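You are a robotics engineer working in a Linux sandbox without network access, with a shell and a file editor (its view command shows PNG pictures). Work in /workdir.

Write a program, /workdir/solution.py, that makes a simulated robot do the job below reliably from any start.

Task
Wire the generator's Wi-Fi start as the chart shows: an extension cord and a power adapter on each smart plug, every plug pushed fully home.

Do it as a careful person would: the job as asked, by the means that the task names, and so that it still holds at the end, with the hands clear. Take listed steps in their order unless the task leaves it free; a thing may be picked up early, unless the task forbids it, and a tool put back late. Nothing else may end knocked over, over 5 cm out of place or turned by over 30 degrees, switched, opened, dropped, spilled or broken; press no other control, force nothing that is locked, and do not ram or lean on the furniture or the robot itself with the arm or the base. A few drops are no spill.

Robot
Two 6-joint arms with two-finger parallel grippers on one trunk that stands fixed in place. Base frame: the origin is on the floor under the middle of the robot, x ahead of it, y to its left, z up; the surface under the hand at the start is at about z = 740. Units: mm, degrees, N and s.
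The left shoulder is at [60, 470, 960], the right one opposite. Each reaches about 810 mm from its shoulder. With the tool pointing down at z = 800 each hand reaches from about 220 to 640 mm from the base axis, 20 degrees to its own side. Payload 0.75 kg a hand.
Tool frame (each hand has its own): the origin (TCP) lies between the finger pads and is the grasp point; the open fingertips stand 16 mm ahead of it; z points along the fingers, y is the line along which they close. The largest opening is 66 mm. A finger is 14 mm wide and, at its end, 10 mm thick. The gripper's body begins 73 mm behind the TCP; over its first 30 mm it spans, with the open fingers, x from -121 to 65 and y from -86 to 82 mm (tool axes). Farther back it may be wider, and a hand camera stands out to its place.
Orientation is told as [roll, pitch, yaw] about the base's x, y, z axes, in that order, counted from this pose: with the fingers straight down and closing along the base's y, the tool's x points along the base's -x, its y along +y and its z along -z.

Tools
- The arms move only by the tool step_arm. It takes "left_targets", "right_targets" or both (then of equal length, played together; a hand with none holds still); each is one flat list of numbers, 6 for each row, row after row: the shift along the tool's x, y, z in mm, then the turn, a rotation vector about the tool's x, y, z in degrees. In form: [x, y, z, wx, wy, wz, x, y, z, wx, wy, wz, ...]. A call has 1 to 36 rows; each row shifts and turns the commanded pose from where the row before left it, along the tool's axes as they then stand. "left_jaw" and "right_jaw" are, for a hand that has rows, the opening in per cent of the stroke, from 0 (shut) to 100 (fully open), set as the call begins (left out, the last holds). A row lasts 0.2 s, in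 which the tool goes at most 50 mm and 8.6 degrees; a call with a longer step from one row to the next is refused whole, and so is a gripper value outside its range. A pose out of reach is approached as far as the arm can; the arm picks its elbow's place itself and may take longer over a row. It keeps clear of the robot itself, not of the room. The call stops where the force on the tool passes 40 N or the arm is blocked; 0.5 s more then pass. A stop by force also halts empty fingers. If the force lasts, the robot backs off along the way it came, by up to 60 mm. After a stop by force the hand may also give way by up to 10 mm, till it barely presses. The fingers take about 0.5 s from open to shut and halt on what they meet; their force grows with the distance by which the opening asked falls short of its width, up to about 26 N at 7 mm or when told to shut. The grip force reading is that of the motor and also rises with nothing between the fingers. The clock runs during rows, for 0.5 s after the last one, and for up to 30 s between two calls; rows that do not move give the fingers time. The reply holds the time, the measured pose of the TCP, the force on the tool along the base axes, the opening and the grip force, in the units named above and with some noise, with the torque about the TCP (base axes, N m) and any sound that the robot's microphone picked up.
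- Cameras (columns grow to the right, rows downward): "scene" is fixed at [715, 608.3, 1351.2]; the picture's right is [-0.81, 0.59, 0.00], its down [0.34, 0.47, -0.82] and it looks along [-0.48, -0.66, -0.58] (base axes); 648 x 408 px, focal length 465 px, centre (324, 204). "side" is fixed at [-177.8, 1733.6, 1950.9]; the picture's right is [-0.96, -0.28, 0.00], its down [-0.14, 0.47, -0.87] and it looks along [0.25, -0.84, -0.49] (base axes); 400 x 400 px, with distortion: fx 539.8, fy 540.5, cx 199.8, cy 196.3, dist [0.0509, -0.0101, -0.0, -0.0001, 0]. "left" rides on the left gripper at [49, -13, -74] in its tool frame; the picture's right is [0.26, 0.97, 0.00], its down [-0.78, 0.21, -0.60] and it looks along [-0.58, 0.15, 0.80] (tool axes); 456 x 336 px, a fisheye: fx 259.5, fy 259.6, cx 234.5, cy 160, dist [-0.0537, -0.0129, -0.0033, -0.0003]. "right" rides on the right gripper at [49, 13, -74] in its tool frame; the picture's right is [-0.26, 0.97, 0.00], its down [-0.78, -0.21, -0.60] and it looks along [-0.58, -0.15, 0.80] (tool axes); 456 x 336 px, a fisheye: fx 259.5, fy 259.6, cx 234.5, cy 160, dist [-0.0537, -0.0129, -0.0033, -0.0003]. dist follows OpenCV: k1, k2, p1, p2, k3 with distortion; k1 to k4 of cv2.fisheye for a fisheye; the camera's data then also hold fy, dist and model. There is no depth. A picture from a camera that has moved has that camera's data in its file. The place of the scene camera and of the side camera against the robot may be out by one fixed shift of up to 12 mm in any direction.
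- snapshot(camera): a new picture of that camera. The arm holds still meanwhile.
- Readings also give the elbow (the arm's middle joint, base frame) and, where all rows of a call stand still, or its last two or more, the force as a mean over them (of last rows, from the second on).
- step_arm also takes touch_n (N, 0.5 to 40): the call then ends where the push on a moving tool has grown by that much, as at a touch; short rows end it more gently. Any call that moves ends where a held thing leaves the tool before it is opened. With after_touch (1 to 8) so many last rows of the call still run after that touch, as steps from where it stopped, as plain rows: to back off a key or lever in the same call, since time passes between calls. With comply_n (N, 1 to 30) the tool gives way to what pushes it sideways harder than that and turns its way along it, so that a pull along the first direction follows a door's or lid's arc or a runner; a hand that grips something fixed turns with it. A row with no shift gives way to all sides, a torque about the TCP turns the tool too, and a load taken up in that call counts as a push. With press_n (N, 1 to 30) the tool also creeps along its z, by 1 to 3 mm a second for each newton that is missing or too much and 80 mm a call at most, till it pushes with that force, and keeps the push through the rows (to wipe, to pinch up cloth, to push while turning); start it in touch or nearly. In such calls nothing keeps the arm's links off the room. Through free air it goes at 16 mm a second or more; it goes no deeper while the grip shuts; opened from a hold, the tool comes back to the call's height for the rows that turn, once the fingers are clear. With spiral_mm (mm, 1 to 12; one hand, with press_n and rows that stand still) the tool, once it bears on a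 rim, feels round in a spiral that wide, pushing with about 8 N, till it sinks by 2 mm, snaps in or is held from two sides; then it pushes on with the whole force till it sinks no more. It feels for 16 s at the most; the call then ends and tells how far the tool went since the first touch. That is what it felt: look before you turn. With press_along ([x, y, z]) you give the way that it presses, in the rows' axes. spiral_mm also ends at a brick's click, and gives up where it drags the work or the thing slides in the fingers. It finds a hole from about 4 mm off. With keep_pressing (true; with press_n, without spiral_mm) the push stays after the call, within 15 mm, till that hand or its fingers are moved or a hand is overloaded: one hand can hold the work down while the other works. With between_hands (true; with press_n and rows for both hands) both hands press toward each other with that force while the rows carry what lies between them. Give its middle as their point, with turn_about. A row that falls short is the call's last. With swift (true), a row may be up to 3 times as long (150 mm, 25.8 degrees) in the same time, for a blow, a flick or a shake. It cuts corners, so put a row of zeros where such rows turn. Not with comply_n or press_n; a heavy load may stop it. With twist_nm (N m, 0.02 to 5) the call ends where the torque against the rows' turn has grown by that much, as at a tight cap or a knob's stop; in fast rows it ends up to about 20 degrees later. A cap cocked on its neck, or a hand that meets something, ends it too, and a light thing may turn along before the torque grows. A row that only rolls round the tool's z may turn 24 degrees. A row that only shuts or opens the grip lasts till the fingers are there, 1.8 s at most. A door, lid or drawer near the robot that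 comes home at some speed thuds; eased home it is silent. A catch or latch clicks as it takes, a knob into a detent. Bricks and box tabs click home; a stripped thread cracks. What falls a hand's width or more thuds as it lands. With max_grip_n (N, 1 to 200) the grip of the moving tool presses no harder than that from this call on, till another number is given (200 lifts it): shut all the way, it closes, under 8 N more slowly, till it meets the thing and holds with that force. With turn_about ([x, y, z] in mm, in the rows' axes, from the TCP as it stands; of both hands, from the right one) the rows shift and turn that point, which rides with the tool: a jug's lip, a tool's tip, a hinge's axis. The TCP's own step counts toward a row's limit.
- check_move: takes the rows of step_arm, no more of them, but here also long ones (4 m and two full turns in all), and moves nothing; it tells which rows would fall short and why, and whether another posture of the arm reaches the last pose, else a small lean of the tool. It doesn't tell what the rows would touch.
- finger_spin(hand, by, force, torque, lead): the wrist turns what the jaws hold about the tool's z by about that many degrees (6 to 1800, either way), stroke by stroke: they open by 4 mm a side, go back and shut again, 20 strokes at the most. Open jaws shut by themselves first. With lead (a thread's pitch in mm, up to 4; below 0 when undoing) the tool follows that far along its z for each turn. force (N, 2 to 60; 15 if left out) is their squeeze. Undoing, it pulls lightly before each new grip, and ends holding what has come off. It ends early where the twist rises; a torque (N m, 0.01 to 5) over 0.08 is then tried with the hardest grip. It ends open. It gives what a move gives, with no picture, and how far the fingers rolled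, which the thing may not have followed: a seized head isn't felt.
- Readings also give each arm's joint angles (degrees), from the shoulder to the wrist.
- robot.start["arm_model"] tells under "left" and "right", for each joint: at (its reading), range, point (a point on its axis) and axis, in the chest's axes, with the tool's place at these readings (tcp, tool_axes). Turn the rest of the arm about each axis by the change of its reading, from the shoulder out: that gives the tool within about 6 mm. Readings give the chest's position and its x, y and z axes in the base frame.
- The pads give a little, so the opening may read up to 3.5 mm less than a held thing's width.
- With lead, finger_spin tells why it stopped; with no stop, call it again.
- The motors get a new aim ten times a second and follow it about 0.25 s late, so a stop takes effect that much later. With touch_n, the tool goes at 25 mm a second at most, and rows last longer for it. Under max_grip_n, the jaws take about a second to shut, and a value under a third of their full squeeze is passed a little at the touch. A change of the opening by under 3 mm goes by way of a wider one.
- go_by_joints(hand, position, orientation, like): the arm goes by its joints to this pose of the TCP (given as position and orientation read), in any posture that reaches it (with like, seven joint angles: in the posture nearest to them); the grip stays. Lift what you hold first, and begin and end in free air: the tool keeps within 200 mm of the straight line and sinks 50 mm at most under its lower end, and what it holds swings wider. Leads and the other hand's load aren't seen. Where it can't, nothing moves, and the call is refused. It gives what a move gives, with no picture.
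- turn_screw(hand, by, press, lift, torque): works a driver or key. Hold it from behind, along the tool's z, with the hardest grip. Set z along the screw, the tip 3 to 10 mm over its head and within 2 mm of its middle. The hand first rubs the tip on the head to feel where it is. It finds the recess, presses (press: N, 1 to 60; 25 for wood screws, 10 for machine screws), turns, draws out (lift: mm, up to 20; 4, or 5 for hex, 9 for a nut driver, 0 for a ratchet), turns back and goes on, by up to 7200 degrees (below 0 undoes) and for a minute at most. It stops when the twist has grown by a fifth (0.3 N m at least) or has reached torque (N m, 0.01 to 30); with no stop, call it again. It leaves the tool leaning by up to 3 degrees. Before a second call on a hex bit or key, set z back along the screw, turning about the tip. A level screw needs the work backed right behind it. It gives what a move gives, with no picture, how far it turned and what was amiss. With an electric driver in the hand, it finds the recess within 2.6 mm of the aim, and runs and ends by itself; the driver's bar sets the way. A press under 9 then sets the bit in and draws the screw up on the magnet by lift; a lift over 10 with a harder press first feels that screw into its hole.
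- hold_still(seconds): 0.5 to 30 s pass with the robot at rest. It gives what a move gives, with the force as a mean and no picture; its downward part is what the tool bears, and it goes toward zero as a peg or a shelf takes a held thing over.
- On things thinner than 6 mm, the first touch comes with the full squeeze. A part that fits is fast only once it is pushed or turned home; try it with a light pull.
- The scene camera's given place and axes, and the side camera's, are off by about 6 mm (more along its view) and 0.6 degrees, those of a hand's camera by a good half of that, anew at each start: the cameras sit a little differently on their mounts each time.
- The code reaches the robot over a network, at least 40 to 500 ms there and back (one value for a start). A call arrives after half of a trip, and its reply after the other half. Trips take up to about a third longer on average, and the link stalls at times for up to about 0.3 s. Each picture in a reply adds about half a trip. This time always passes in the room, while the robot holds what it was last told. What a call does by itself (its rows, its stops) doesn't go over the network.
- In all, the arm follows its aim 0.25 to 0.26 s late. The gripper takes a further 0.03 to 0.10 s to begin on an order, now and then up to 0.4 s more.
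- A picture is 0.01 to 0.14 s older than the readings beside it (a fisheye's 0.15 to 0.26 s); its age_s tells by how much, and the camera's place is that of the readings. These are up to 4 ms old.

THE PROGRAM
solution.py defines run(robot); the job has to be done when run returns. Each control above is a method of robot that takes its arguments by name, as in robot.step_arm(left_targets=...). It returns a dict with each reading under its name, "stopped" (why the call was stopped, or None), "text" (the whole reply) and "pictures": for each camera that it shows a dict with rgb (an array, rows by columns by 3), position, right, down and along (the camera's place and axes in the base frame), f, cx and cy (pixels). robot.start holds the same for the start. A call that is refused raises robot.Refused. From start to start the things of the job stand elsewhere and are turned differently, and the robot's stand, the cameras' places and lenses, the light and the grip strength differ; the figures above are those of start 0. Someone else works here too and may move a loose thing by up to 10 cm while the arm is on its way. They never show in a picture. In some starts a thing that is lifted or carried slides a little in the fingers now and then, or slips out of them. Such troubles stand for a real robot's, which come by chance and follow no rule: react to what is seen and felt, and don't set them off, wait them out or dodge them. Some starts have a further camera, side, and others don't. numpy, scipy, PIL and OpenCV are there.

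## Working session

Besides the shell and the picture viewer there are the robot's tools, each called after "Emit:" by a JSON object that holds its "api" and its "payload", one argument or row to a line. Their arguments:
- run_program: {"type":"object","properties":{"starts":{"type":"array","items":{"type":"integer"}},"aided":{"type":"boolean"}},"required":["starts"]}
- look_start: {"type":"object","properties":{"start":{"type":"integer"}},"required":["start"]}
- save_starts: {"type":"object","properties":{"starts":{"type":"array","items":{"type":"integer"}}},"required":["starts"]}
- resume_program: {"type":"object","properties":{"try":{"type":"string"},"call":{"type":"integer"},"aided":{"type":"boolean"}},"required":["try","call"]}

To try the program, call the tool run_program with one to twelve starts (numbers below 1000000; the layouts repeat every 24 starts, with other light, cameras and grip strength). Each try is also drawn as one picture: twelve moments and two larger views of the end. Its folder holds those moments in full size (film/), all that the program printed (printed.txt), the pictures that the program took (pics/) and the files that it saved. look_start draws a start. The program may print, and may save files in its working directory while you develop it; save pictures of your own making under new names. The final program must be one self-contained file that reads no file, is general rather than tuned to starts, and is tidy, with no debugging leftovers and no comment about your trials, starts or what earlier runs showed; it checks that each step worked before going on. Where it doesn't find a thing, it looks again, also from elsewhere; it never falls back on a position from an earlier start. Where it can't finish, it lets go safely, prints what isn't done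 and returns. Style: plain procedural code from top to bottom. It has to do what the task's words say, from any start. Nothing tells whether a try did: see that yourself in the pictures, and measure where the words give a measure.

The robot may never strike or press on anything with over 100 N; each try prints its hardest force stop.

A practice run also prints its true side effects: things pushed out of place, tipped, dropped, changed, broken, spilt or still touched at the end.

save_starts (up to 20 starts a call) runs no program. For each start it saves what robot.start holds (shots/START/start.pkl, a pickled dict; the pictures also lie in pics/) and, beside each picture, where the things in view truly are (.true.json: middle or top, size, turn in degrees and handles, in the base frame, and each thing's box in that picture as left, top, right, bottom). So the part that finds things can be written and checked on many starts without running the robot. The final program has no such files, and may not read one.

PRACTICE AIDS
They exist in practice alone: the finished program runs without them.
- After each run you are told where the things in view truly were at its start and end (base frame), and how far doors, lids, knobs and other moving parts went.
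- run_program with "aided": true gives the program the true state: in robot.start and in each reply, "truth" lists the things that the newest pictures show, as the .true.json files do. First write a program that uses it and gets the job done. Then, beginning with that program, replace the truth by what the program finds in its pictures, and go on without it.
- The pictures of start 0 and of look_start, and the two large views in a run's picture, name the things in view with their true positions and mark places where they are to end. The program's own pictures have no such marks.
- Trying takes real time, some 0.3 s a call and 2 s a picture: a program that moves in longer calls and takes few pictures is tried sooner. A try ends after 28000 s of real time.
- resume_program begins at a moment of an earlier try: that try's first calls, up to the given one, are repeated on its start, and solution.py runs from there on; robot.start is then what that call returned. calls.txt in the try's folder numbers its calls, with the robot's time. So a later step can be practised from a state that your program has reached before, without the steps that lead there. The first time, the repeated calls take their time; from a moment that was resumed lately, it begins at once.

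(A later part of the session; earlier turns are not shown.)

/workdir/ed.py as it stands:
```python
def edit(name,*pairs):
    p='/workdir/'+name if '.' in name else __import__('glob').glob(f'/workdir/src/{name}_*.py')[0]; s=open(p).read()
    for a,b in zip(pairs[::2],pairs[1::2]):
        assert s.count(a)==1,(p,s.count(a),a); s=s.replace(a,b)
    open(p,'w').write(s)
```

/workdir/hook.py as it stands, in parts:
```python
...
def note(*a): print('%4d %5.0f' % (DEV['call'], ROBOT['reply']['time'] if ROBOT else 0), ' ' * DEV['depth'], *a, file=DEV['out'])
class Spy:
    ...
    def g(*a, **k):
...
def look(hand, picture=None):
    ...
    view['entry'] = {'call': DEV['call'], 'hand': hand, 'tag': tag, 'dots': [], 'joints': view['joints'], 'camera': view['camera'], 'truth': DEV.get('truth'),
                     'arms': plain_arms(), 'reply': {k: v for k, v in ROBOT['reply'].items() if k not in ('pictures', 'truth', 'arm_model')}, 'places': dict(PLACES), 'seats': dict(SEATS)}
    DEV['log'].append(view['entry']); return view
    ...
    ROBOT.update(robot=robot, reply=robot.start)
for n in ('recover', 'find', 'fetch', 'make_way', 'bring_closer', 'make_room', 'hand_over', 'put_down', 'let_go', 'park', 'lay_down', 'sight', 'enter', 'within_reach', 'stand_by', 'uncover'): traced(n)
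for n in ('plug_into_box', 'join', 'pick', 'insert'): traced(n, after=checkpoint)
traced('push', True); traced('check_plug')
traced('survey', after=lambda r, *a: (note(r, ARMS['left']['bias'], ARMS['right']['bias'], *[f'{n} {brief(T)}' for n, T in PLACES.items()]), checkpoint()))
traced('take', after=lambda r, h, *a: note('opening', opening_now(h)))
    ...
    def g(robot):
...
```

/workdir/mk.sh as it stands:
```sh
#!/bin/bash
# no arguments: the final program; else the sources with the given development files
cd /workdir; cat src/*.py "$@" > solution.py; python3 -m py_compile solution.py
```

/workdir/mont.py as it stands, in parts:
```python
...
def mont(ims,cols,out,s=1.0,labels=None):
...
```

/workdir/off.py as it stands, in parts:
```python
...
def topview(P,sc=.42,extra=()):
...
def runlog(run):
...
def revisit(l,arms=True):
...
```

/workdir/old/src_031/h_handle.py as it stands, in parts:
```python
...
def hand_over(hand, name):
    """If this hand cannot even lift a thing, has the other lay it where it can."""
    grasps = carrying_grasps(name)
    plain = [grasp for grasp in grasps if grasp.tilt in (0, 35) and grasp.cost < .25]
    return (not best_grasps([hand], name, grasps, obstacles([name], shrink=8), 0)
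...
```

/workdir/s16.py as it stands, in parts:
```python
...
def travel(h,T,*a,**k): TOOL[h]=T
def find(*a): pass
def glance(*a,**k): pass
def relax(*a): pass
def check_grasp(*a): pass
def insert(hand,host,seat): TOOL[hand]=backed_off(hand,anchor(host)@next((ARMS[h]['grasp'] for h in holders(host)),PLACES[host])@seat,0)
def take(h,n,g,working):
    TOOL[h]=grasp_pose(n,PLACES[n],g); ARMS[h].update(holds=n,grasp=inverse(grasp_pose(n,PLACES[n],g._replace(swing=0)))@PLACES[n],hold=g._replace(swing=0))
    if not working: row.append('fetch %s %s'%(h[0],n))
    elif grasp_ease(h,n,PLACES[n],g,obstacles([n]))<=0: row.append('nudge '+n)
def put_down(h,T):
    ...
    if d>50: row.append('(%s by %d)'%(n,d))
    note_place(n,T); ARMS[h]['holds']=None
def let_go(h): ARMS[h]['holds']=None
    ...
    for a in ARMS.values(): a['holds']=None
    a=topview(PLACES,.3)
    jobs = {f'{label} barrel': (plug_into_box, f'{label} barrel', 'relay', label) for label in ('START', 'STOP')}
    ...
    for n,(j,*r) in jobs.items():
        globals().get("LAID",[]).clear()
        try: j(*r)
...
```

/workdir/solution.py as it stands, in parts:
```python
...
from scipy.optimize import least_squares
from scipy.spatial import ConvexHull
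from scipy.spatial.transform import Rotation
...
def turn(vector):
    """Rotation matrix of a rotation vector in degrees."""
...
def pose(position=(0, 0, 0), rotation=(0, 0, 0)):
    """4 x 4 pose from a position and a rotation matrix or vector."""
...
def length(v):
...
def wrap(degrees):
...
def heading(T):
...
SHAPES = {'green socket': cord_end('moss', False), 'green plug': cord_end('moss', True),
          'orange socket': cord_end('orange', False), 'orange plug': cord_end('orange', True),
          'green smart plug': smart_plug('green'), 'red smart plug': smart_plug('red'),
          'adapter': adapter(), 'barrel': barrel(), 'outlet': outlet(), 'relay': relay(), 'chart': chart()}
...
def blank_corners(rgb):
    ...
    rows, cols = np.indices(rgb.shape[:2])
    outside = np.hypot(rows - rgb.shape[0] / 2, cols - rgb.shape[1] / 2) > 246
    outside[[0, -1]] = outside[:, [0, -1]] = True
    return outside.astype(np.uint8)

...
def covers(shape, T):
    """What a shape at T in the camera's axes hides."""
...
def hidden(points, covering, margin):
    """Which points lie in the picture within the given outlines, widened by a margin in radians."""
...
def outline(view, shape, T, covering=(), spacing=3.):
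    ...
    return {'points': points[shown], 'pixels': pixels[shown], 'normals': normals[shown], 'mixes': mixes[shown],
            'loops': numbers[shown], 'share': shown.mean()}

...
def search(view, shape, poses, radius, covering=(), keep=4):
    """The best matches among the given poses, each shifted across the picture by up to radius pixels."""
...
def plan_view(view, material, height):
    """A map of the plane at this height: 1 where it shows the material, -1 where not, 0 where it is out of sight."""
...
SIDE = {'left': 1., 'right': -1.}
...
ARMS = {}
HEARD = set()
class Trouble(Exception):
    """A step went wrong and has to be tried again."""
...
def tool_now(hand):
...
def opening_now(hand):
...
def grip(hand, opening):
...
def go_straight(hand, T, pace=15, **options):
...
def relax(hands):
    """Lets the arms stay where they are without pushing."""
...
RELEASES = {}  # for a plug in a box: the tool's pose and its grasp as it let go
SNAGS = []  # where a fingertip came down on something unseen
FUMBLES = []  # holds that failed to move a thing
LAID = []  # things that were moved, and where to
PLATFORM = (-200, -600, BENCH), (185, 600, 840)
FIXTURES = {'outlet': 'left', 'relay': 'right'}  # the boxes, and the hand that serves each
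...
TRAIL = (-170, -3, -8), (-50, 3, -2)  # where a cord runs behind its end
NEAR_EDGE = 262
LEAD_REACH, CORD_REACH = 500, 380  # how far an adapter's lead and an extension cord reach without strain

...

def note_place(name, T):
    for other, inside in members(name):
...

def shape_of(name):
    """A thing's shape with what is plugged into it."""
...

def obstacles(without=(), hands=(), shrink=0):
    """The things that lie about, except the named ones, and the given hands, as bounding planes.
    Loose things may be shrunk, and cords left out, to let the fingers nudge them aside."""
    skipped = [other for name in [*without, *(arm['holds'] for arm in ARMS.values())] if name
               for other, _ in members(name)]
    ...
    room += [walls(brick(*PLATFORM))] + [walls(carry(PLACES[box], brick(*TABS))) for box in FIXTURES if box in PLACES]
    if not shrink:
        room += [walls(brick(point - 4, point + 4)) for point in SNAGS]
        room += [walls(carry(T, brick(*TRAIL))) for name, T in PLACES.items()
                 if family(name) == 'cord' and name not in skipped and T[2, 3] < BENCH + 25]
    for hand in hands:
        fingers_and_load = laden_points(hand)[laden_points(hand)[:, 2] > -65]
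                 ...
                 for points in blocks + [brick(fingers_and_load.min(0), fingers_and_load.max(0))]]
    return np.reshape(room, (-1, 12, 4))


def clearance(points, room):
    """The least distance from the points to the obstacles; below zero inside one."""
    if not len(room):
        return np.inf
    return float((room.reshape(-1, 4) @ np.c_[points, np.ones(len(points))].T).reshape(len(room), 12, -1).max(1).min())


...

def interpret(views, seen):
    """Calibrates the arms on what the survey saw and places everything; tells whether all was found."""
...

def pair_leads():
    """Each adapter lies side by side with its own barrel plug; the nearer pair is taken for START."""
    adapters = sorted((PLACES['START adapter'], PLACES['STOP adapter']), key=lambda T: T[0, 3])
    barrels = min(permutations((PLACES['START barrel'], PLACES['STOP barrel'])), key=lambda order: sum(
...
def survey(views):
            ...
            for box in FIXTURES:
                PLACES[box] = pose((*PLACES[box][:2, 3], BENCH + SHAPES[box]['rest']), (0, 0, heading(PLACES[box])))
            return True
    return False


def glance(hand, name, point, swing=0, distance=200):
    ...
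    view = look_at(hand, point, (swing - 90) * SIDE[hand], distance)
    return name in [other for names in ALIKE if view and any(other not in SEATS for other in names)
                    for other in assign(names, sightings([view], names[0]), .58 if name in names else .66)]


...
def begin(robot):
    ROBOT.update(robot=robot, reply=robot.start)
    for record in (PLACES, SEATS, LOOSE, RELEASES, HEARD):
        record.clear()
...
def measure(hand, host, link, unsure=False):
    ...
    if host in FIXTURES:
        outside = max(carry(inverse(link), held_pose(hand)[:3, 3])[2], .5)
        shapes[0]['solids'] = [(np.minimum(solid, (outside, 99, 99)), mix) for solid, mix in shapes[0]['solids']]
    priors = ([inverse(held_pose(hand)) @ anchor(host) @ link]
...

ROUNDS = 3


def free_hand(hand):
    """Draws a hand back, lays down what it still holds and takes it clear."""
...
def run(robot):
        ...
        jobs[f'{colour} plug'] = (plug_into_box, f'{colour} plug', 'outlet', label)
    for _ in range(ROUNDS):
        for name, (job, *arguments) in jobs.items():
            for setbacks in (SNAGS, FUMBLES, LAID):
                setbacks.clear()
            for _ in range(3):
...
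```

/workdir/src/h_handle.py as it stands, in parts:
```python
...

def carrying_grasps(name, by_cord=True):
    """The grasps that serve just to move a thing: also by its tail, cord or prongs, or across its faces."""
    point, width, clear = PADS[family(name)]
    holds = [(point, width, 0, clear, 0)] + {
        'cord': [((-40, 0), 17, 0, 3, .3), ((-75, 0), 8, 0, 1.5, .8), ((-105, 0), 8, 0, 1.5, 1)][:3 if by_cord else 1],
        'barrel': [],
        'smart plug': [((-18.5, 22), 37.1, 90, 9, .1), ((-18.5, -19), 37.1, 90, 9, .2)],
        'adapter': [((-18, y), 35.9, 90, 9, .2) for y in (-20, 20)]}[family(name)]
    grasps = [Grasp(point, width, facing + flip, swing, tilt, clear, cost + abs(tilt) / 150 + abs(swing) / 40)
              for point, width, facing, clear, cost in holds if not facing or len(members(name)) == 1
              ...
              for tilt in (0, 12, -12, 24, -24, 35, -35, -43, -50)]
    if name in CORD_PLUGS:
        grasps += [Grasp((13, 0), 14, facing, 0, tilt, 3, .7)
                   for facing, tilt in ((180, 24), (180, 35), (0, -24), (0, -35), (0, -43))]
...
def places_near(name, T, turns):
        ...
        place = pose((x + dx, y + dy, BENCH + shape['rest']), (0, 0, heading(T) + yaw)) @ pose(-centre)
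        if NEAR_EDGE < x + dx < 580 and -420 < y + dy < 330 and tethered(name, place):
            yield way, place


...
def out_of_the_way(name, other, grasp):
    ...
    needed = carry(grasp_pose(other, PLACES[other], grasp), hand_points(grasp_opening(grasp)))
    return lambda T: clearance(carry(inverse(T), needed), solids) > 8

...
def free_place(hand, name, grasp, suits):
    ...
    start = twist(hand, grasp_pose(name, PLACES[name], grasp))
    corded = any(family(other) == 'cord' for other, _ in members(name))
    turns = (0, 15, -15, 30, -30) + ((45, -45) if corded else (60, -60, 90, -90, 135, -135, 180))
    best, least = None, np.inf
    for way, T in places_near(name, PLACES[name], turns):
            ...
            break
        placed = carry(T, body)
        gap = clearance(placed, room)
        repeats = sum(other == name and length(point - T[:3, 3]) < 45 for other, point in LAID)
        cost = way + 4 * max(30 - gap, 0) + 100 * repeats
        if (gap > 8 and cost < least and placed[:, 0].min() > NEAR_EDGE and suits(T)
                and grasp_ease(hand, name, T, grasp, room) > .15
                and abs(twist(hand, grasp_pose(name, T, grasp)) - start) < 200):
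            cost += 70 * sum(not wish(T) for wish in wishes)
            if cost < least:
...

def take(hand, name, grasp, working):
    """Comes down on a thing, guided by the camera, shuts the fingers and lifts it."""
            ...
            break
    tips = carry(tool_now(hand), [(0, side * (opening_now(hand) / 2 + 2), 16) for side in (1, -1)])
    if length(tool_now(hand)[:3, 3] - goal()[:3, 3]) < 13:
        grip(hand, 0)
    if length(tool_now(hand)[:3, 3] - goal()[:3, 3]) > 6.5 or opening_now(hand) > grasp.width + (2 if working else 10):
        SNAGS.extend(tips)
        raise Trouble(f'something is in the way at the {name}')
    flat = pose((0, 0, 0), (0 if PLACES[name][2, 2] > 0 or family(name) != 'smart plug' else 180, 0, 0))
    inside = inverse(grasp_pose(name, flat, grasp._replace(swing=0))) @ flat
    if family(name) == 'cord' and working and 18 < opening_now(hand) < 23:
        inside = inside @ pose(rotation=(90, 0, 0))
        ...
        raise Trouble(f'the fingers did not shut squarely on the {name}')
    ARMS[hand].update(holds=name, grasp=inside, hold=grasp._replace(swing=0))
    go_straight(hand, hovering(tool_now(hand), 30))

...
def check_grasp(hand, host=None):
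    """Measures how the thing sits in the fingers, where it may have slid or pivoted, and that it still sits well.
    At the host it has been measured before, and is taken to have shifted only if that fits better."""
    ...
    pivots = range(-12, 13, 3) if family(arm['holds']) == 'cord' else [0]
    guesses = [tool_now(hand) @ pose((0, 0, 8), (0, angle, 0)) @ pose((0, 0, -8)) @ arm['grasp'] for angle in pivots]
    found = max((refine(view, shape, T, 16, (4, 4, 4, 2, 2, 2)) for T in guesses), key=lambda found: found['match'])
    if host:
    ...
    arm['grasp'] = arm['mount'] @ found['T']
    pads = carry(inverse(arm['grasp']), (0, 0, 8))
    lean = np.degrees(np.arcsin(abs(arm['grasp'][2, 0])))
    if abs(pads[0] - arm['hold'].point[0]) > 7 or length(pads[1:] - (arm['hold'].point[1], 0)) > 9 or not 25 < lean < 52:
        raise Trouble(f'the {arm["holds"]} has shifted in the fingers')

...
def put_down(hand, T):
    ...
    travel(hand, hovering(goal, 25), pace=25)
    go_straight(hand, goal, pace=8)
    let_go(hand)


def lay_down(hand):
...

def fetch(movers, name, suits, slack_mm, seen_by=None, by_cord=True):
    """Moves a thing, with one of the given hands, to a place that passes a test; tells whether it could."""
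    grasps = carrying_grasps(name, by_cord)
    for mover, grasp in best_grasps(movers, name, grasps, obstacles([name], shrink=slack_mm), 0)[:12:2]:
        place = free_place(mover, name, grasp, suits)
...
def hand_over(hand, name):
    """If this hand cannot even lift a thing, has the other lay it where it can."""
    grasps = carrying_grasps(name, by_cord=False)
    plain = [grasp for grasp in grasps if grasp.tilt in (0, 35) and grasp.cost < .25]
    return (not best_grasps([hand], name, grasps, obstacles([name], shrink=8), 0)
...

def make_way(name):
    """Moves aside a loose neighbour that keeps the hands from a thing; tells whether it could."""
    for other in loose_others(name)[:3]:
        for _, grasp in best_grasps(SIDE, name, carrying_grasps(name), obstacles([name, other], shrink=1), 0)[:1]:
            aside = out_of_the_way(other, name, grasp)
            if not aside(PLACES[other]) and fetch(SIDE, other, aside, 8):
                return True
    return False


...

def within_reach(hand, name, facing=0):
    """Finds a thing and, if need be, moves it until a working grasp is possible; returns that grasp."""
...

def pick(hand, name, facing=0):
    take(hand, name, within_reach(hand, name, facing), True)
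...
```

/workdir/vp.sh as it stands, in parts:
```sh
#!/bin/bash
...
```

```bash
cd /workdir && cat > s52.py <<'E'
from off import *
GRID=np.stack(np.meshgrid(np.arange(100, 901, 4.), np.arange(-750, 751, 4.), indexing='ij'), -1)
ims=[];lab=[]
for run in ['036_start48','036_start50','036_start53','036_start56','037_start58','037_start63','037_start79','037_start81','037_start64']:
    L=runlog(run); S=np.zeros((*GRID.shape[:2],3)); W=np.zeros(GRID.shape[:2])+1e-9
    for l in [l for l in L if l['tag']=='look_at'][:22]:
        v=revisit(l); seen=carry(inverse(v['camera']),np.dstack([GRID,np.full(GRID.shape[:2],BENCH)])); px=project(v,seen)
        ok=(sample(v['masked'],px)==0)&(seen[...,2]>30); w=ok/np.linalg.norm(seen,axis=-1)**6*1e14
        S+=sample(v['rgb'],px)*w[...,None]; W+=w
    im=np.uint8(np.clip(S/W[...,None]*140,0,255))[::-1,::-1,::-1]; im=cv2.resize(im,None,fx=1.6,fy=1.6)
    for y in (500,550,-500,-550): cv2.line(im,(int((750-y)*.4),0),(int((750-y)*.4),400),(0,0,255))
    cv2.line(im,(0,int((900-255)*.4)),(700,int((900-255)*.4)),(0,0,255)); ims.append(im); lab.append(run)
mont(ims,3,'v/a.png',1,lab)
E
python3 s52.py
```

```text
(no output)
```

View /workdir/v/a.png

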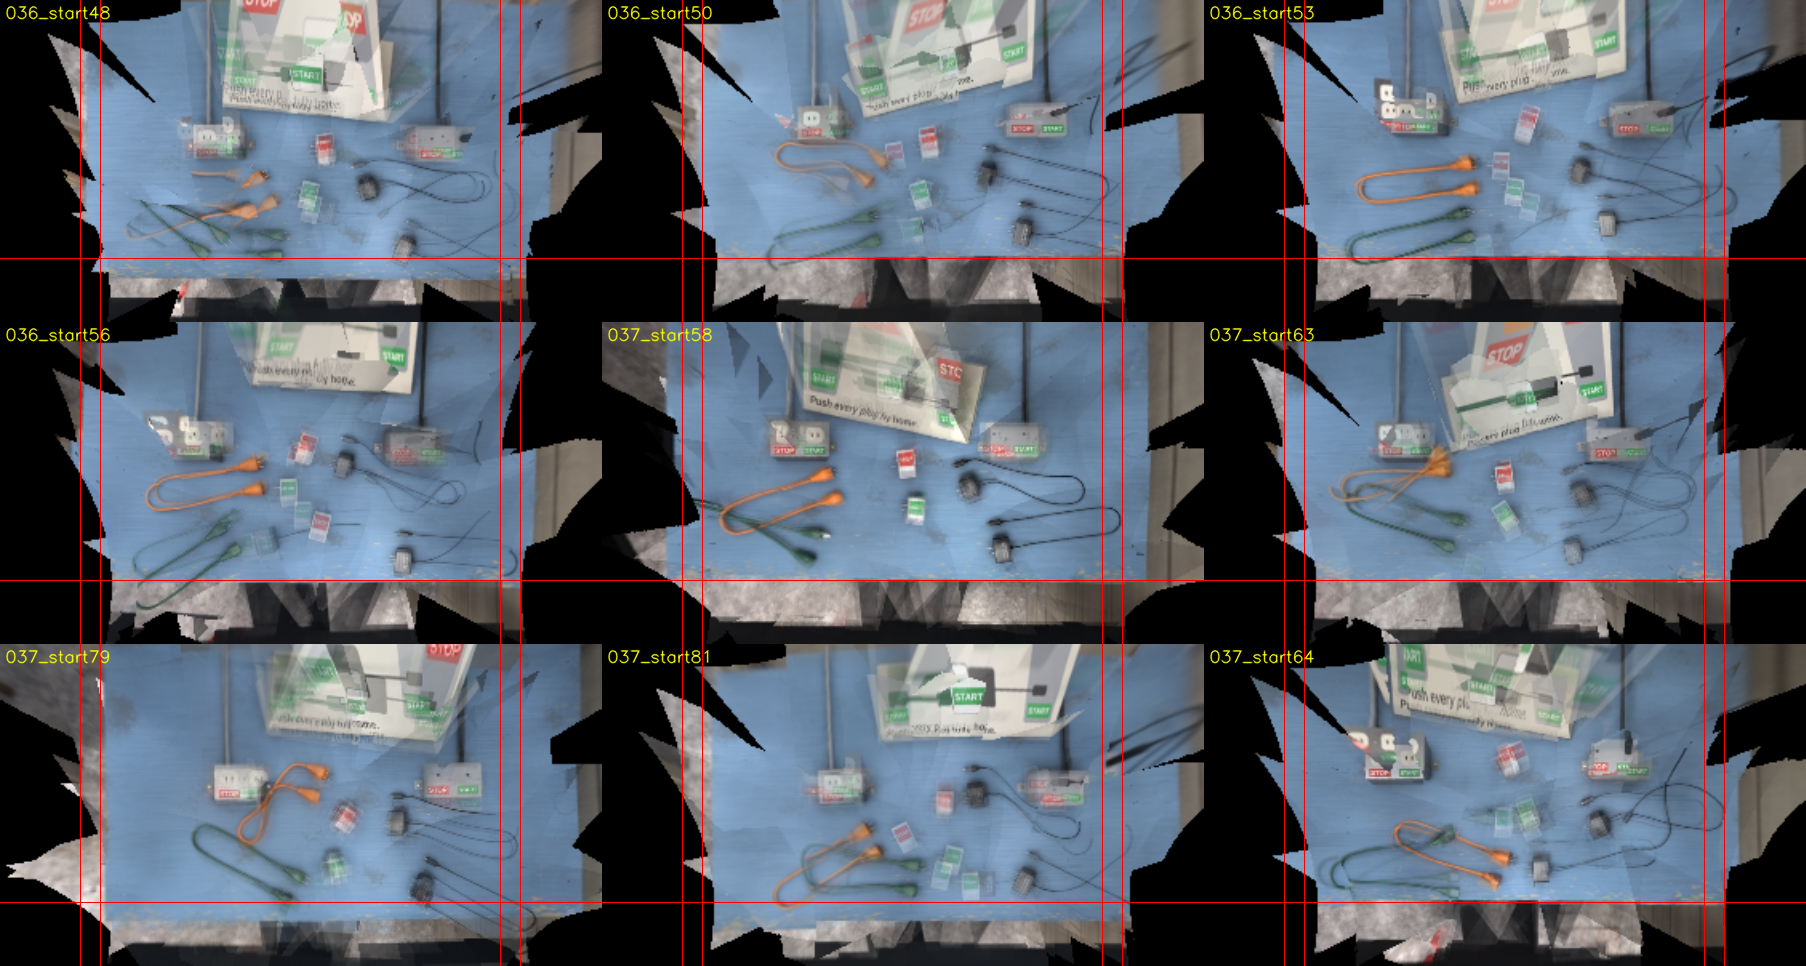

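```bash
cd /workdir && cat > e20.py <<'E'
from ed import edit
edit('a','from scipy.spatial import ConvexHull','from scipy.spatial import ConvexHull, KDTree')
edit('c',"'share': shown.mean()}","'share': shown.sum() / max(len(shown), 1)}")
edit('f',
"""SNAGS = []  # where a fingertip came down on something unseen
FUMBLES = []  # holds that failed to move a thing
LAID = []  # things that were moved, and where to
""","""CORDS = {}  # for each colour, the cells of the grid where its cord was last seen
EDGES = {}  # of the bench
SNAGS = []  # where a fingertip came down on something unseen
FUMBLES = []  # holds that failed to move a thing
TRIED = []  # ways in which things were rearranged
LAID = []  # things that were moved, and where to
CORD_GRID = np.dstack([GRID, np.full(GRID.shape[:2], BENCH + 3.5)])
""",
"""NEAR_EDGE = 262
""","""BEND = 280  # how far behind its ends a cord bends back
""",
"""def note_place(name, T):""","""def cord_ends(name):
    return [(other, T) for other, T in members(name) if family(other) == 'cord']


def note_place(name, T):""",
"""def shape_of(name):""","""def overhang(name, T):
    \"\"\"How far the bend of a thing's cord sticks out over the bench's edge when the thing lies at T.\"\"\"
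    bends = [carry(T @ inside, (-BEND, 0, 0)) for _, inside in cord_ends(name)]
    return max([0] + [max(EDGES['near'] - x, y - EDGES['left']) for x, y, _ in bends])


def shape_of(name):""",
'''def obstacles(without=(), hands=(), shrink=0):
    """The things that lie about, except the named ones, and the given hands, as bounding planes.
    Loose things may be shrunk, and cords left out, to let the fingers nudge them aside."""
''','''def cord_points(skipped):
    """Points on the cords as last seen, but not on the straight piece behind a skipped end."""
    result = list(SNAGS)
    for colour, cells in CORDS.items():
        points = CORD_GRID[cells]
        for end in {colour + ' plug', colour + ' socket'} & set(skipped):
            x, y, _ = carry(inverse(pose(PLACES[end][:3, 3], (0, 0, heading(PLACES[end])))), points).T
            points = points[(abs(y) > 8) | (x > 0) | (x < TRAIL[0][0])]
        result.extend(points)
    return np.reshape(result, (-1, 3))


def obstacles(without=(), hands=(), shrink=0):
    """The things that lie about, except the named ones, and the given hands, as bounding planes; the cords as points.
    Loose things may be shrunk, to let the fingers nudge them aside."""
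''',
"""    if not shrink:
        room += [walls(brick(point - 4, point + 4)) for point in SNAGS]
        room += [walls(carry(T, brick(*TRAIL))) for name, T in PLACES.items()
                 if family(name) == 'cord' and name not in skipped and T[2, 3] < BENCH + 25]
""","",
'''    return np.reshape(room, (-1, 12, 4))


def clearance(points, room):
    """The least distance from the points to the obstacles; below zero inside one."""
    if not len(room):
        return np.inf
    return float((room.reshape(-1, 4) @ np.c_[points, np.ones(len(points))].T).reshape(len(room), 12, -1).max(1).min())
''','''    return np.array(room), KDTree(cord_points(skipped) - (0, 0, shrink / 2))


def outside(points, solids):
    """The least distance from the points to solids given by their planes; below zero inside one."""
    return (solids.reshape(-1, 4) @ np.c_[points, np.ones(len(points))].T).reshape(len(solids), 12, -1).max(1).min()


def clearance(points, room):
    solids, cords = room
    to_cords = cords.query(points[points[:, 2] < BENCH + 35], distance_upper_bound=32)[0]
    return to_cords.min(initial=outside(points, solids))
''')
edit('i',"""        outside = max(carry(inverse(link), held_pose(hand)[:3, 3])[2], .5)
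        shapes[0]['solids'] = [(np.minimum(solid, (outside, 99, 99)), mix)""","""        bare = max(carry(inverse(link), held_pose(hand)[:3, 3])[2], .5)
        shapes[0]['solids'] = [(np.minimum(solid, (bare, 99, 99)), mix)""")
edit('c',"""    outside = np.hypot(rows - rgb.shape[0] / 2, cols - rgb.shape[1] / 2) > 246
    outside[[0, -1]] = outside[:, [0, -1]] = True
    return outside.astype(np.uint8)""","""    blank = np.hypot(rows - rgb.shape[0] / 2, cols - rgb.shape[1] / 2) > 246
    blank[[0, -1]] = blank[:, [0, -1]] = True
    return blank.astype(np.uint8)""")
edit('g',
'''def interpret(views, seen):''','''def find_bench(views):
    votes = sum(plan_view(view, 'bench', 0) for view in views)
    EDGES.update(near=GRID[np.argmin(np.cumsum(votes.sum(1))), 0, 0], left=GRID[0, np.argmax(np.cumsum(votes.sum(0))), 1])


def note_cords(view):
    """Renews the map of each cord that lies still, wherever the view shows the bench from steeply above."""
    sight = CORD_GRID - view['camera'][:3, 3]
    steep = np.linalg.norm(sight, axis=-1) < -1.8 * sight[..., 2]
    held = [end for arm in ARMS.values() if arm['holds'] for end, _ in cord_ends(arm['holds'])]
    for colour, material in (('green', 'moss'), ('orange', 'orange')):
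        if not any(colour in end for end in held):
            shown = plan_view(view, material, 3.5) * steep
            things = [cover for name, T in PLACES.items() if family(name) != 'cord' or colour in name
                      for cover in covers(SHAPES[kind_of(name)], inverse(view['camera']) @ T)]
            cord = shown > 0
            cord[cord] = ~hidden(carry(inverse(view['camera']), CORD_GRID[cord]), things, .015)
            _, pieces, sizes, _ = cv2.connectedComponentsWithStats(np.uint8(cord))
            CORDS[colour] = np.where(shown, cord & (sizes[pieces, cv2.CC_STAT_AREA] > 10), CORDS.get(colour, False))


def interpret(views, seen):''',
"""            pair_leads()
""","""            pair_leads()
            find_bench(views)
""",
"""(0, 0, heading(PLACES[box])))
            return True""","""(0, 0, heading(PLACES[box])))
            for view in views:
                note_cords(view)
            return True""",
"""    return name in [other for names in ALIKE if view and any(other not in SEATS for other in names)
                    for other in assign(names, sightings([view], names[0]), .58 if name in names else .66)]
""","""    if not view:
        return False
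    placed = [other for names in ALIKE if any(other not in SEATS for other in names)
              for other in assign(names, sightings([view], names[0]), .58 if name in names else .66)]
    note_cords(view)
    return name in placed
""",
"(PLACES, SEATS, LOOSE, RELEASES, HEARD)","(PLACES, SEATS, LOOSE, RELEASES, CORDS, HEARD)")
edit('h',
'''def carrying_grasps(name, by_cord=True):
    """The grasps that serve just to move a thing: also by its tail, cord or prongs, or across its faces."""
    point, width, clear = PADS[family(name)]
    holds = [(point, width, 0, clear, 0)] + {
        'cord': [((-40, 0), 17, 0, 3, .3), ((-75, 0), 8, 0, 1.5, .8), ((-105, 0), 8, 0, 1.5, 1)][:3 if by_cord else 1],
        'barrel': [],
        'smart plug': [((-18.5, 22), 37.1, 90, 9, .1), ((-18.5, -19), 37.1, 90, 9, .2)],
        'adapter': [((-18, y), 35.9, 90, 9, .2) for y in (-20, 20)]}[family(name)]
''','''def carrying_grasps(name, by_cord=False):
    """The grasps that serve just to move a thing: also above a cord that lies beside it, by its tail or prongs,
    or across its faces. Or else those by its cord."""
    point, width, clear = PADS[family(name)]
    holds = {'cord': [(point, width, 0, 3, 0), (point, width, 0, 9, .15), ((-40, 0), 17, 0, 3, .3)],
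             'barrel': [(point, width, 0, clear, 0)],
             'smart plug': [(point, width, 0, 9, 0), ((-18.5, 22), 37.1, 90, 9, .1), ((-18.5, -19), 37.1, 90, 9, .2)],
             'adapter': [(point, width, 0, 9, 0)] + [((-18, y), 35.9, 90, 9, .2) for y in (-20, 20)]}[family(name)]
    if by_cord:
        holds = [((x, 0), 8, 0, 1.5, -x / 150) for x in (-70, -90, -110) if family(name) == 'cord']
''',
"    if name in CORD_PLUGS:\n        grasps +=","    if name in CORD_PLUGS and not by_cord:\n        grasps +=",
"        if NEAR_EDGE < x + dx < 580 and -420 < y + dy < 330 and tethered(name, place):\n            yield way, place\n",
'''        if EDGES['near'] < x + dx < 580 and -420 < y + dy < 330 and tethered(name, place):
            yield way, place


def settled(name, T, grasp):
    """Where a thing comes to rest that is moved to T. A cord springs its end round toward the line from its bend."""
    if family(name) != 'cord':
        return T
    was = heading(PLACES[name])
    aside = (turn((0, 0, -was)) @ (T[:3, 3] - PLACES[name][:3, 3]))[1]
    spring = wrap(was + np.degrees(np.arctan(aside / BEND)) - heading(T)) * (.55 if grasp.point[0] > -20 else .9)
    return T @ pose((-40, 0, 0), (0, 0, spring)) @ pose((40, 0, 0))
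''',
"    return lambda T: clearance(carry(inverse(T), needed), solids) > 8","    return lambda T: outside(carry(inverse(T), needed), solids) > 8",
"""    corded = any(family(other) == 'cord' for other, _ in members(name))
    turns = (0, 15, -15, 30, -30) + ((45, -45) if corded else (60, -60, 90, -90, 135, -135, 180))
""","""    turns = (0, 15, -15, 30, -30) + ((45, -45) if cord_ends(name) else (60, -60, 90, -90, 135, -135, 180))
    hanging = max(overhang(name, PLACES[name]) + 10, 40)
""",
"""        placed = carry(T, body)
        gap""","""        rest = settled(name, T, grasp)
        placed = np.vstack([carry(T, body), carry(rest, body)])
        gap""",
"""        if (gap > 8 and cost < least and placed[:, 0].min() > NEAR_EDGE and suits(T)
                and grasp_ease(hand, name, T, grasp, room) > .15
""","""        if (gap > 8 and cost < least and placed[:, 0].min() > EDGES['near'] + 7 and overhang(name, rest) < hanging
                and suits(rest) and grasp_ease(hand, name, T, grasp, room) > .15
""",
"sum(not wish(T) for wish in wishes)","sum(not wish(rest) for wish in wishes)",
'''def take(hand, name, grasp, working):''','''def fall_short(hand, goal):
    """How far a hand has stopped from its goal. If it has met something on the way down, it stops pressing on it."""
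    short = tool_now(hand)[:3, 3] - goal[:3, 3]
    if short[2] > 2.5:
        relax([hand])
    return short


def take(hand, name, grasp, working):''',
"""    tips = carry(tool_now(hand), [(0, side * (opening_now(hand) / 2 + 2), 16) for side in (1, -1)])
    if length(tool_now(hand)[:3, 3] - goal()[:3, 3]) < 13:
        grip(hand, 0)
    if length(tool_now(hand)[:3, 3] - goal()[:3, 3]) > 6.5 or opening_now(hand) > grasp.width + (2 if working else 10):
        SNAGS.extend(tips)
        raise Trouble(f'something is in the way at the {name}')
    flat = pose((0, 0, 0), (0 if PLACES[name][2, 2] > 0 or family(name) != 'smart plug' else 180, 0, 0))
    inside = inverse(grasp_pose(name, flat, grasp._replace(swing=0))) @ flat
""","""    short = fall_short(hand, goal())
    tips = carry(tool_now(hand), [(0, side * (opening_now(hand) / 2 + 2), 18) for side in (1, -1)])
    if length(short) < 13:
        grip(hand, 0)
    blocked = length(short) >= 13 or opening_now(hand) > grasp.width + (3.5 if working else 10)
    if blocked or short[2] > 4.5:
        SNAGS.extend(tips)
    if blocked:
        raise Trouble(f'something is in the way at the {name}')
    grasp = grasp._replace(swing=0, clear=grasp.clear + max(short[2] - 1, 0))
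    flat = pose((0, 0, 0), (0 if PLACES[name][2, 2] > 0 or family(name) != 'smart plug' else 180, 0, 0))
    inside = inverse(grasp_pose(name, flat, grasp)) @ flat
""",
"""    ARMS[hand].update(holds=name, grasp=inside, hold=grasp._replace(swing=0))
""","""    ARMS[hand].update(holds=name, grasp=inside, hold=grasp)
    for end, _ in cord_ends(name):
        CORDS.pop(end.split()[0], None)
""",
"""    guesses = [tool_now(hand) @ pose((0, 0, 8), (0, angle, 0)) @ pose((0, 0, -8)) @ arm['grasp'] for angle in pivots]
""","""    rolls = range(-60, 61, 15) if len(pivots) > 1 and not host and opening_now(hand) > 26.7 else [0]
    guesses = [tool_now(hand) @ pose((0, 0, 8), (0, angle, 0)) @ pose((0, 0, -8)) @ arm['grasp']
               @ pose(rotation=(roll, 0, 0)) for angle in pivots for roll in rolls]
""",
"where it may have slid or pivoted,","where it may have slid, pivoted or rolled,",
"""    go_straight(hand, goal, pace=8)
    let_go(hand)
""","""    go_straight(hand, goal, pace=8)
    fall_short(hand, goal)
    let_go(hand)
""",
"def fetch(movers, name, suits, slack_mm, seen_by=None, by_cord=True):","def fetch(movers, name, suits, shrink, seen_by=None, by_cord=False):",
"obstacles([name], shrink=slack_mm), 0)[:12:2]","obstacles([name], shrink=shrink), 0)[:12:2]",
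"    grasps = carrying_grasps(name, by_cord=False)\n","    grasps = carrying_grasps(name)\n",
'''def make_way(name):
    """Moves aside a loose neighbour that keeps the hands from a thing; tells whether it could."""
    for other in loose_others(name)[:3]:
        for _, grasp in best_grasps(SIDE, name, carrying_grasps(name), obstacles([name, other], shrink=1), 0)[:1]:
            aside = out_of_the_way(other, name, grasp)
            if not aside(PLACES[other]) and fetch(SIDE, other, aside, 8):
                return True
    return False
''','''def make_way(hands, name, grasps, shrink):
    """Moves aside a loose neighbour that keeps the hands from these grasps on a thing; tells whether it could."""
    for other in loose_others(name)[:3]:
        for _, grasp in best_grasps(hands, name, grasps, obstacles([name, other]), .15)[:1]:
            aside = out_of_the_way(other, name, grasp)
            if not aside(PLACES[other]) and fetch(SIDE, other, aside, shrink):
                return True
    return False
''')
s=open('src/h_handle.py').read(); a=s.index('def within_reach'); b=s.index('def pick(')
s=s[:a]+'''def rearrange(hand, name, facing):
    """Moves a thing or a neighbour so that a hand may get at it; tells whether it could.
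    The safest ways come first, but fall back each time they have been tried."""
    working, carrying = working_grasps(name, facing), carrying_grasps(name)
    suits = graspable(hand, name, working[:1])
    ways = [(fetch, SIDE, name, suits, 0, hand), (make_way, [hand], name, working, 0),
            (fetch, SIDE, name, suits, 8, hand), (make_way, SIDE, name, carrying, 8), (hand_over, hand, name),
            (fetch, SIDE, name, suits, 0, hand, True), (bring_closer, hand, name, facing), (make_room, name)]
    for number in sorted(range(len(ways)), key=lambda number: number + 1.6 * TRIED.count((name, number))):
        TRIED.append((name, number))
        if ways[number][0](*ways[number][1:]):
            return True
        TRIED.pop()
    return False


def within_reach(hand, name, facing=0):
    """Finds a thing and rearranges until a working grasp is possible, if need be a tight one; returns that grasp."""
    grasps = working_grasps(name, facing)
    busy = [other for other in SIDE if ARMS[other]['holds']]
    for moves in range(7):
        find(hand, name)
        choices = best_grasps([hand], name, grasps, obstacles([name], busy), 0 if moves or busy else .15)
        if choices or busy or moves == 6 or not rearrange(hand, name, facing):
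            break
    choices = choices or best_grasps([hand], name, grasps, obstacles([name], busy, 8), 0)
    if not choices:
        raise Trouble(f'the {name} is out of reach')
    return choices[0][1]


'''+s[b:]
open('src/h_handle.py','w').write(s)
edit('j',"ROUNDS = 3\n\n\n","",
"""    for _ in range(ROUNDS):
        for name, (job, *arguments) in jobs.items():
            for setbacks in (SNAGS, FUMBLES, LAID):
""","""    for in_order in (True, True, False, False):
        for number, (name, (job, *arguments)) in enumerate(jobs.items()):
            if in_order and name in CORD_PLUGS and not set(list(jobs)[:number]) <= set(SEATS):
                break
            for setbacks in (SNAGS, FUMBLES, TRIED, LAID):
""")
E
python3 e20.py && ./mk.sh && python3 -m pyflakes solution.py 2>&1 | head; cat > s48.py <<'E'
import glob,re,numpy as np
P={}
for d in sorted(glob.glob('runs/03[5-7]*')):
    tk=None
    for l in open(d+'/trace.txt'):
        if ' take ' in l: tk=re.search(r'take \w+ \w+ (\w+)',l)[1] if 'True' in l else None
        if tk and ' pads ' in l: P.setdefault(tk,[]).append([float(x) for x in re.findall(r'-?\d+\.\d*',l.split('pads')[1])])
for k in P: print(k,len(P[k]),np.percentile(P[k],[0,2,50,98,100],axis=0).round(1).T.tolist())
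E
python3 s48.py
```

```text
python3.13: No module named pyflakes
barrel 74 [[-17.8, -17.7, -15.3, -13.1, -12.8], [-0.5, -0.4, -0.0, 0.2, 0.4], [3.2, 3.4, 5.0, 7.2, 7.4]]
adapter 36 [[-19.6, -19.5, -16.2, -14.8, -14.3], [-0.1, -0.1, 0.1, 0.2, 0.2], [-3.5, -3.4, -1.8, -0.2, -0.2]]
smart 145 [[-21.8, -21.1, -18.2, -15.0, -13.7], [-0.1, 0.0, 4.9, 5.1, 5.2], [-4.6, -4.5, -2.5, 0.2, 2.0]]
socket 105 [[-18.5, -17.7, -15.2, -13.9, -13.7], [-0.1, -0.1, 0.1, 5.2, 5.3], [-4.6, -4.3, 1.0, 3.3, 3.4]]
plug 72 [[-18.2, -17.1, -14.7, -12.1, -12.0], [-0.2, -0.2, 0.0, 0.3, 0.3], [-0.7, -0.3, 1.4, 3.3, 3.3]]
```

```bash
cd /workdir && cat > e21.py <<'E'
from ed import edit
edit('h',"""    lean = np.degrees(np.arcsin(abs(arm['grasp'][2, 0])))
    if abs(pads[0] - arm['hold'].point[0]) > 7 or length(pads[1:] - (arm['hold'].point[1], 0)) > 9 or not 25 < lean < 52:
""","""    along, *across = pads - (*arm['hold'].point, 3 * (family(arm['holds']) == 'barrel'))
    lean = np.degrees(np.arcsin(abs(arm['grasp'][2, 0])))
    if abs(along) > 7 or length(across) > 6 or not 25 < lean < 52:
""","""    pads = carry(inverse(arm['grasp']), (0, 0, 8))
    along, *across = pads - (*arm['hold'].point, 3 * (family(arm['holds']) == 'barrel'))
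""","""    usual = (*arm['hold'].point, 4 * (family(arm['holds']) == 'barrel'))
    along, *across = carry(inverse(arm['grasp']), (0, 0, 8)) - usual
""")
edit('hook.py',"'fetch', 'make_way',","'rearrange', 'fetch', 'make_way',","'places': dict(PLACES),","'cords': {c: np.packbits(m) for c, m in CORDS.items()}, 'places': dict(PLACES),",
"note(r, ARMS['left']['bias'],","note(r, EDGES, ARMS['left']['bias'],")
edit('s16.py',"def find(*a): pass","""def find(*a):
    for c in ('green','orange'):
        M=np.zeros(GRID.shape[:2],np.uint8); P=[]
        if any(c in e for a in ARMS.values() if a['holds'] for e,_ in cord_ends(a['holds'])): continue
        for e,w in ((c+' plug',1),(c+' socket',-1)):
            if PLACES[e][2,3]<770: P+=list(carry(PLACES[e],[(-62,0,0),(-170,0,0),(-250,0,0)][::w]))
        cv2.polylines(M,[np.int32((np.array(P)[:,1::-1]-GRID[0,0,::-1])/3*16)],False,1,2,8,4); CORDS[c]=M>0
RNG=np.random.default_rng(0); NOISE=float(__import__('os').environ.get('NOISE',0))""",
"    note_place(n,T); ARMS[h]['holds']=None","""    if family(n)=='cord': T=settled(n,T,ARMS[h]['hold'])@pose((-40,0,0),(0,0,RNG.normal(0,NOISE)))@pose((40,0,0))
    note_place(n,T); ARMS[h]['holds']=None""",
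"    if not working: row.append('fetch %s %s'%(h[0],n))","    for e,_ in cord_ends(n): CORDS.pop(e.split()[0],None)\n    if not working: row.append('fetch %s %s %s#%s'%(h[0],n,'' if g.point[0] in (-14,-12,-18,-18.5) else g.point[0],TRIED[-1][1] if TRIED else ''))",
"    a=topview(PLACES,.3)","    a=topview(PLACES,.3); EDGES.update(near=PLACES['outlet'][0,3]-345,left=PLACES['outlet'][1,3]+338); find()",
"""        globals().get("LAID",[]).clear()""","        LAID.clear(); TRIED.clear()")
E
python3 e21.py; cp /tmp/o0 /tmp/p0 2>/dev/null; cp /tmp/o1 /tmp/p1 2>/dev/null; ls /tmp/p0; cat > s53.py <<'E'
from off import *
for run in ['036_start48','036_start50','036_start53','036_start56','037_start58','037_start63','037_start79','037_start81','037_start64','036_start49','036_start51','036_start52','037_start60','037_start61']:
    L=runlog(run); V=[revisit(l) for l in L[:10]]; revisit(L[12]); [place_camera(v) for v in V]; find_bench(V); print(run,EDGES,PLACES['outlet'][:2,3].round())
E
python3 s53.py; time ./vp.sh
```

```text
/tmp/p0
036_start48 {'near': np.float64(204.0), 'left': np.float64(534.0)} [548. 198.]
036_start50 {'near': np.float64(261.0), 'left': np.float64(540.0)} [600. 205.]
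036_start53 {'near': np.float64(264.0), 'left': np.float64(540.0)} [603. 202.]
036_start56 {'near': np.float64(252.0), 'left': np.float64(540.0)} [594. 254.]
037_start58 {'near': np.float64(258.0), 'left': np.float64(540.0)} [597. 250.]
037_start63 {'near': np.float64(255.0), 'left': np.float64(540.0)} [593. 255.]
037_start79 {'near': np.float64(210.0), 'left': np.float64(489.0)} [553. 154.]
037_start81 {'near': np.float64(210.0), 'left': np.float64(486.0)} [551. 151.]
037_start64 {'near': np.float64(261.0), 'left': np.float64(540.0)} [606. 247.]
036_start49 {'near': np.float64(264.0), 'left': np.float64(540.0)} [597. 260.]
036_start51 {'near': np.float64(252.0), 'left': np.float64(540.0)} [594. 252.]
036_start52 {'near': np.float64(261.0), 'left': np.float64(540.0)} [601. 203.]
037_start60 {'near': np.float64(210.0), 'left': np.float64(540.0)} [550. 254.]
037_start61 {'near': np.float64(258.0), 'left': np.float64(540.0)} [602. 247.]
0 29s fr STOP barrel #0; (STOP barrel 134); fr START adapter #0; fl green socket #0; (green socket 85); (greenS 145); fr redS #0; (redS 100); fr STOP adapter #0; fl or socket #0; (or socket 142); meet or socket [ -43. -121.   40.]; (redS 88)
1 13s fr STOP barrel #0; (STOP barrel 156); fr redS #0; fr STOP adapter #0; fr redS #; (redS 170)
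2 124s fr redS #0; (redS 106); fl or socket #0; fl redS #3; (redS 145); fl or plug -70#5; (or plug 220)
3 13s fr redS #0; (redS 176); fl redS #; (redS 92)
4 12s (greenS 56); (greenS 80); fr redS #0; (redS 98); (redS 56)
5 23s fr redS #0; (redS 104); fl redS #
6 16s fr redS #0
7 64s fr STOP barrel #0; (STOP barrel 113); fr START adapter #0; (greenS 80); fr redS #0; (redS 65); fr or socket #0; (or socket 92); fr or plug #4; (or plug 153); fl or plug #0; (or plug 164)
8 15s fr STOP barrel #0; (STOP barrel 116); fl redS #0; (redS 80)
9 9s fr redS #0; (redS 93); fr STOP adapter #0; fl or socket #0; (or socket 86); (redS 128)
10 16s fr STOP barrel #0; (STOP barrel 134); fr redS #0; fr STOP adapter #0; fl or plug -40#0
11 16s fr STOP barrel #2; (STOP barrel 152); fr greenS #0; (greenS 80); fr redS #0; (redS 86); fl or plug -40#0
12 26s fr STOP barrel #0; (STOP barrel 134); fr START adapter #0; (greenS 80); fr STOP adapter #0; fl or plug #0; (or plug 225)
13 10s fr STOP barrel #0; (STOP barrel 113); (greenS 99); fl redS #0; (redS 161); fl or plug #0; (or plug 185)
14 30s (greenS 189); fl redS #6; (redS 58); fl redS #0; fr redS #; (redS 160)
15 100s fr STOP barrel #0; (STOP barrel 134); fr STOP adapter #0; fl green plug #7; (green plug 121); fr redS #7; (redS 80); fl greenS #7; (greenS 121); fr green plug #7; (green plug 100); **the or socket is out of reach**; fl or plug -90#5; (or plug 107)
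16 40s fr START barrel #0; (START barrel 62); fr STOP barrel #0; (STOP barrel 107); fl green socket #0; (greenS 175); fr redS #0; (redS 216); (redS 82); fr redS #; (redS 200)
17 26s fr STOP barrel #0; (STOP barrel 52); (greenS 107); fl redS #0; (redS 87); (redS 60); (redS 82); fr redS #
18 3s fr redS #0; (redS 72)
19 19s fr STOP barrel #0; (STOP barrel 114); fr redS #0; (redS 90)
20 9s fr STOP barrel #0; (STOP barrel 82); fr greenS #0; (greenS 60); fr redS #0; fl or plug #0; (or plug 228)
21 64s fr redS #0; (redS 139); fl or socket #0; fl redS #3; fr or plug 13#6; fl or plug #0; (or plug 145); fr redS #; (redS 60)
22 5s fr STOP barrel #0; (STOP barrel 99); fr redS #0
23 4s fr STOP barrel #0; (STOP barrel 84); (greenS 50); fl green socket #0; (green socket 141); meet green socket [-45. -62.  40.]; (greenS 100); fr redS #0; (redS 134); fl or socket #0; fl or plug #0; (or plug 186); fl redS #
fetches 85 old 84
real	6m0.781s
user	11m55.550s
sys	0m0.244s
```

```bash
cd /workdir && sort -n /tmp/p0 /tmp/p1 | sed 's/fetch /f/g; s/ by / /g' | grep "^\(2\|7\|12\|13\|15\|20\|21\|23\) "; cat s28.py
```

```text
2 87s fr redS; (redS 144); fl or socket; (redS 79); fl or plug; (or plug 139)
7 64s fr STOP barrel; (STOP barrel 113); fr START adapter; (greenS 106); fr redS; (redS 65); (redS 82); fr or socket; (or socket 244); (redS 128); fl redS; (redS 203); fr or plug; (or plug 113); fl redS; (redS 184)
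12 15s fr STOP barrel; (STOP barrel 134); fr START adapter; (greenS 81); fr STOP adapter; fl or plug
13 8s fr STOP barrel; (STOP barrel 113); (greenS 99); fl redS; (redS 161); fl or plug; (or plug 103)
15 30s fr STOP barrel; (STOP barrel 134); fr STOP adapter; fl or plug; (or plug 119); fl or socket; (or socket 161); meet or socket [ -90. -155.   60.]; (redS 140); fr redS; (redS 89)
20 7s fr STOP barrel; (STOP barrel 82); fr greenS; (greenS 60); fr redS; fl or plug; (or plug 123)
21 46s fr redS; (redS 139); fl or socket; fl redS; fr redS; (redS 107); fr or plug; (or plug 72); fl or plug; (or plug 59); fr redS; (redS 100)
23 17s fr STOP barrel; (STOP barrel 84); (greenS 50); fl green socket; (green socket 134); (greenS 87); fl or plug; (or plug 170); fr redS; (redS 88); fl or socket; (or socket 61)
import sys; sys.argv=['',sys.argv[1],'9']
src=open('s16.py').read().replace("            row.append('**%s**'%t)\n","            row.append('**%s**'%t); why(str(t))\n").replace("ims=[]\n",'''ims=[]
def why(t):
    n=t[4:t.index(' is ')]
    for sl in (0,8):
        room=obstacles([n],shrink=sl); B=best_grasps(SIDE,n,carrying_grasps(n),room,0)
        print(n,'slack',sl,len(B),[(h[0],g.point[0],g.facing,g.swing,g.tilt,round(grasp_ease(h,n,PLACES[n],g,room),1)) for h,g in B[:12:2]])
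    room=obstacles([n]); body=load_points(n); g0=working_grasps(n)[0]; ok=[]
    for way,T in places_near(n,PLACES[n],(0,15,-15,30,-30,45,-45,60,-60)):
        if clearance(carry(T,body),room)>8 and grasp_ease('left',n,T,g0,room)>.6:
            sp=min(grasp_ease('left',n,T@pose(rotation=(0,0,y)),g0,room) for y in (12,-12))
            if sp>0: ok.append((round(way),T[:2,3].round().tolist(),round(heading(T)),[round(grasp_ease(h,n,T,g,room),1) for h,g in B[:12:2]]))
            if len(ok)>7: break
    print(*ok,sep='\\n')
''')
exec(src)
```

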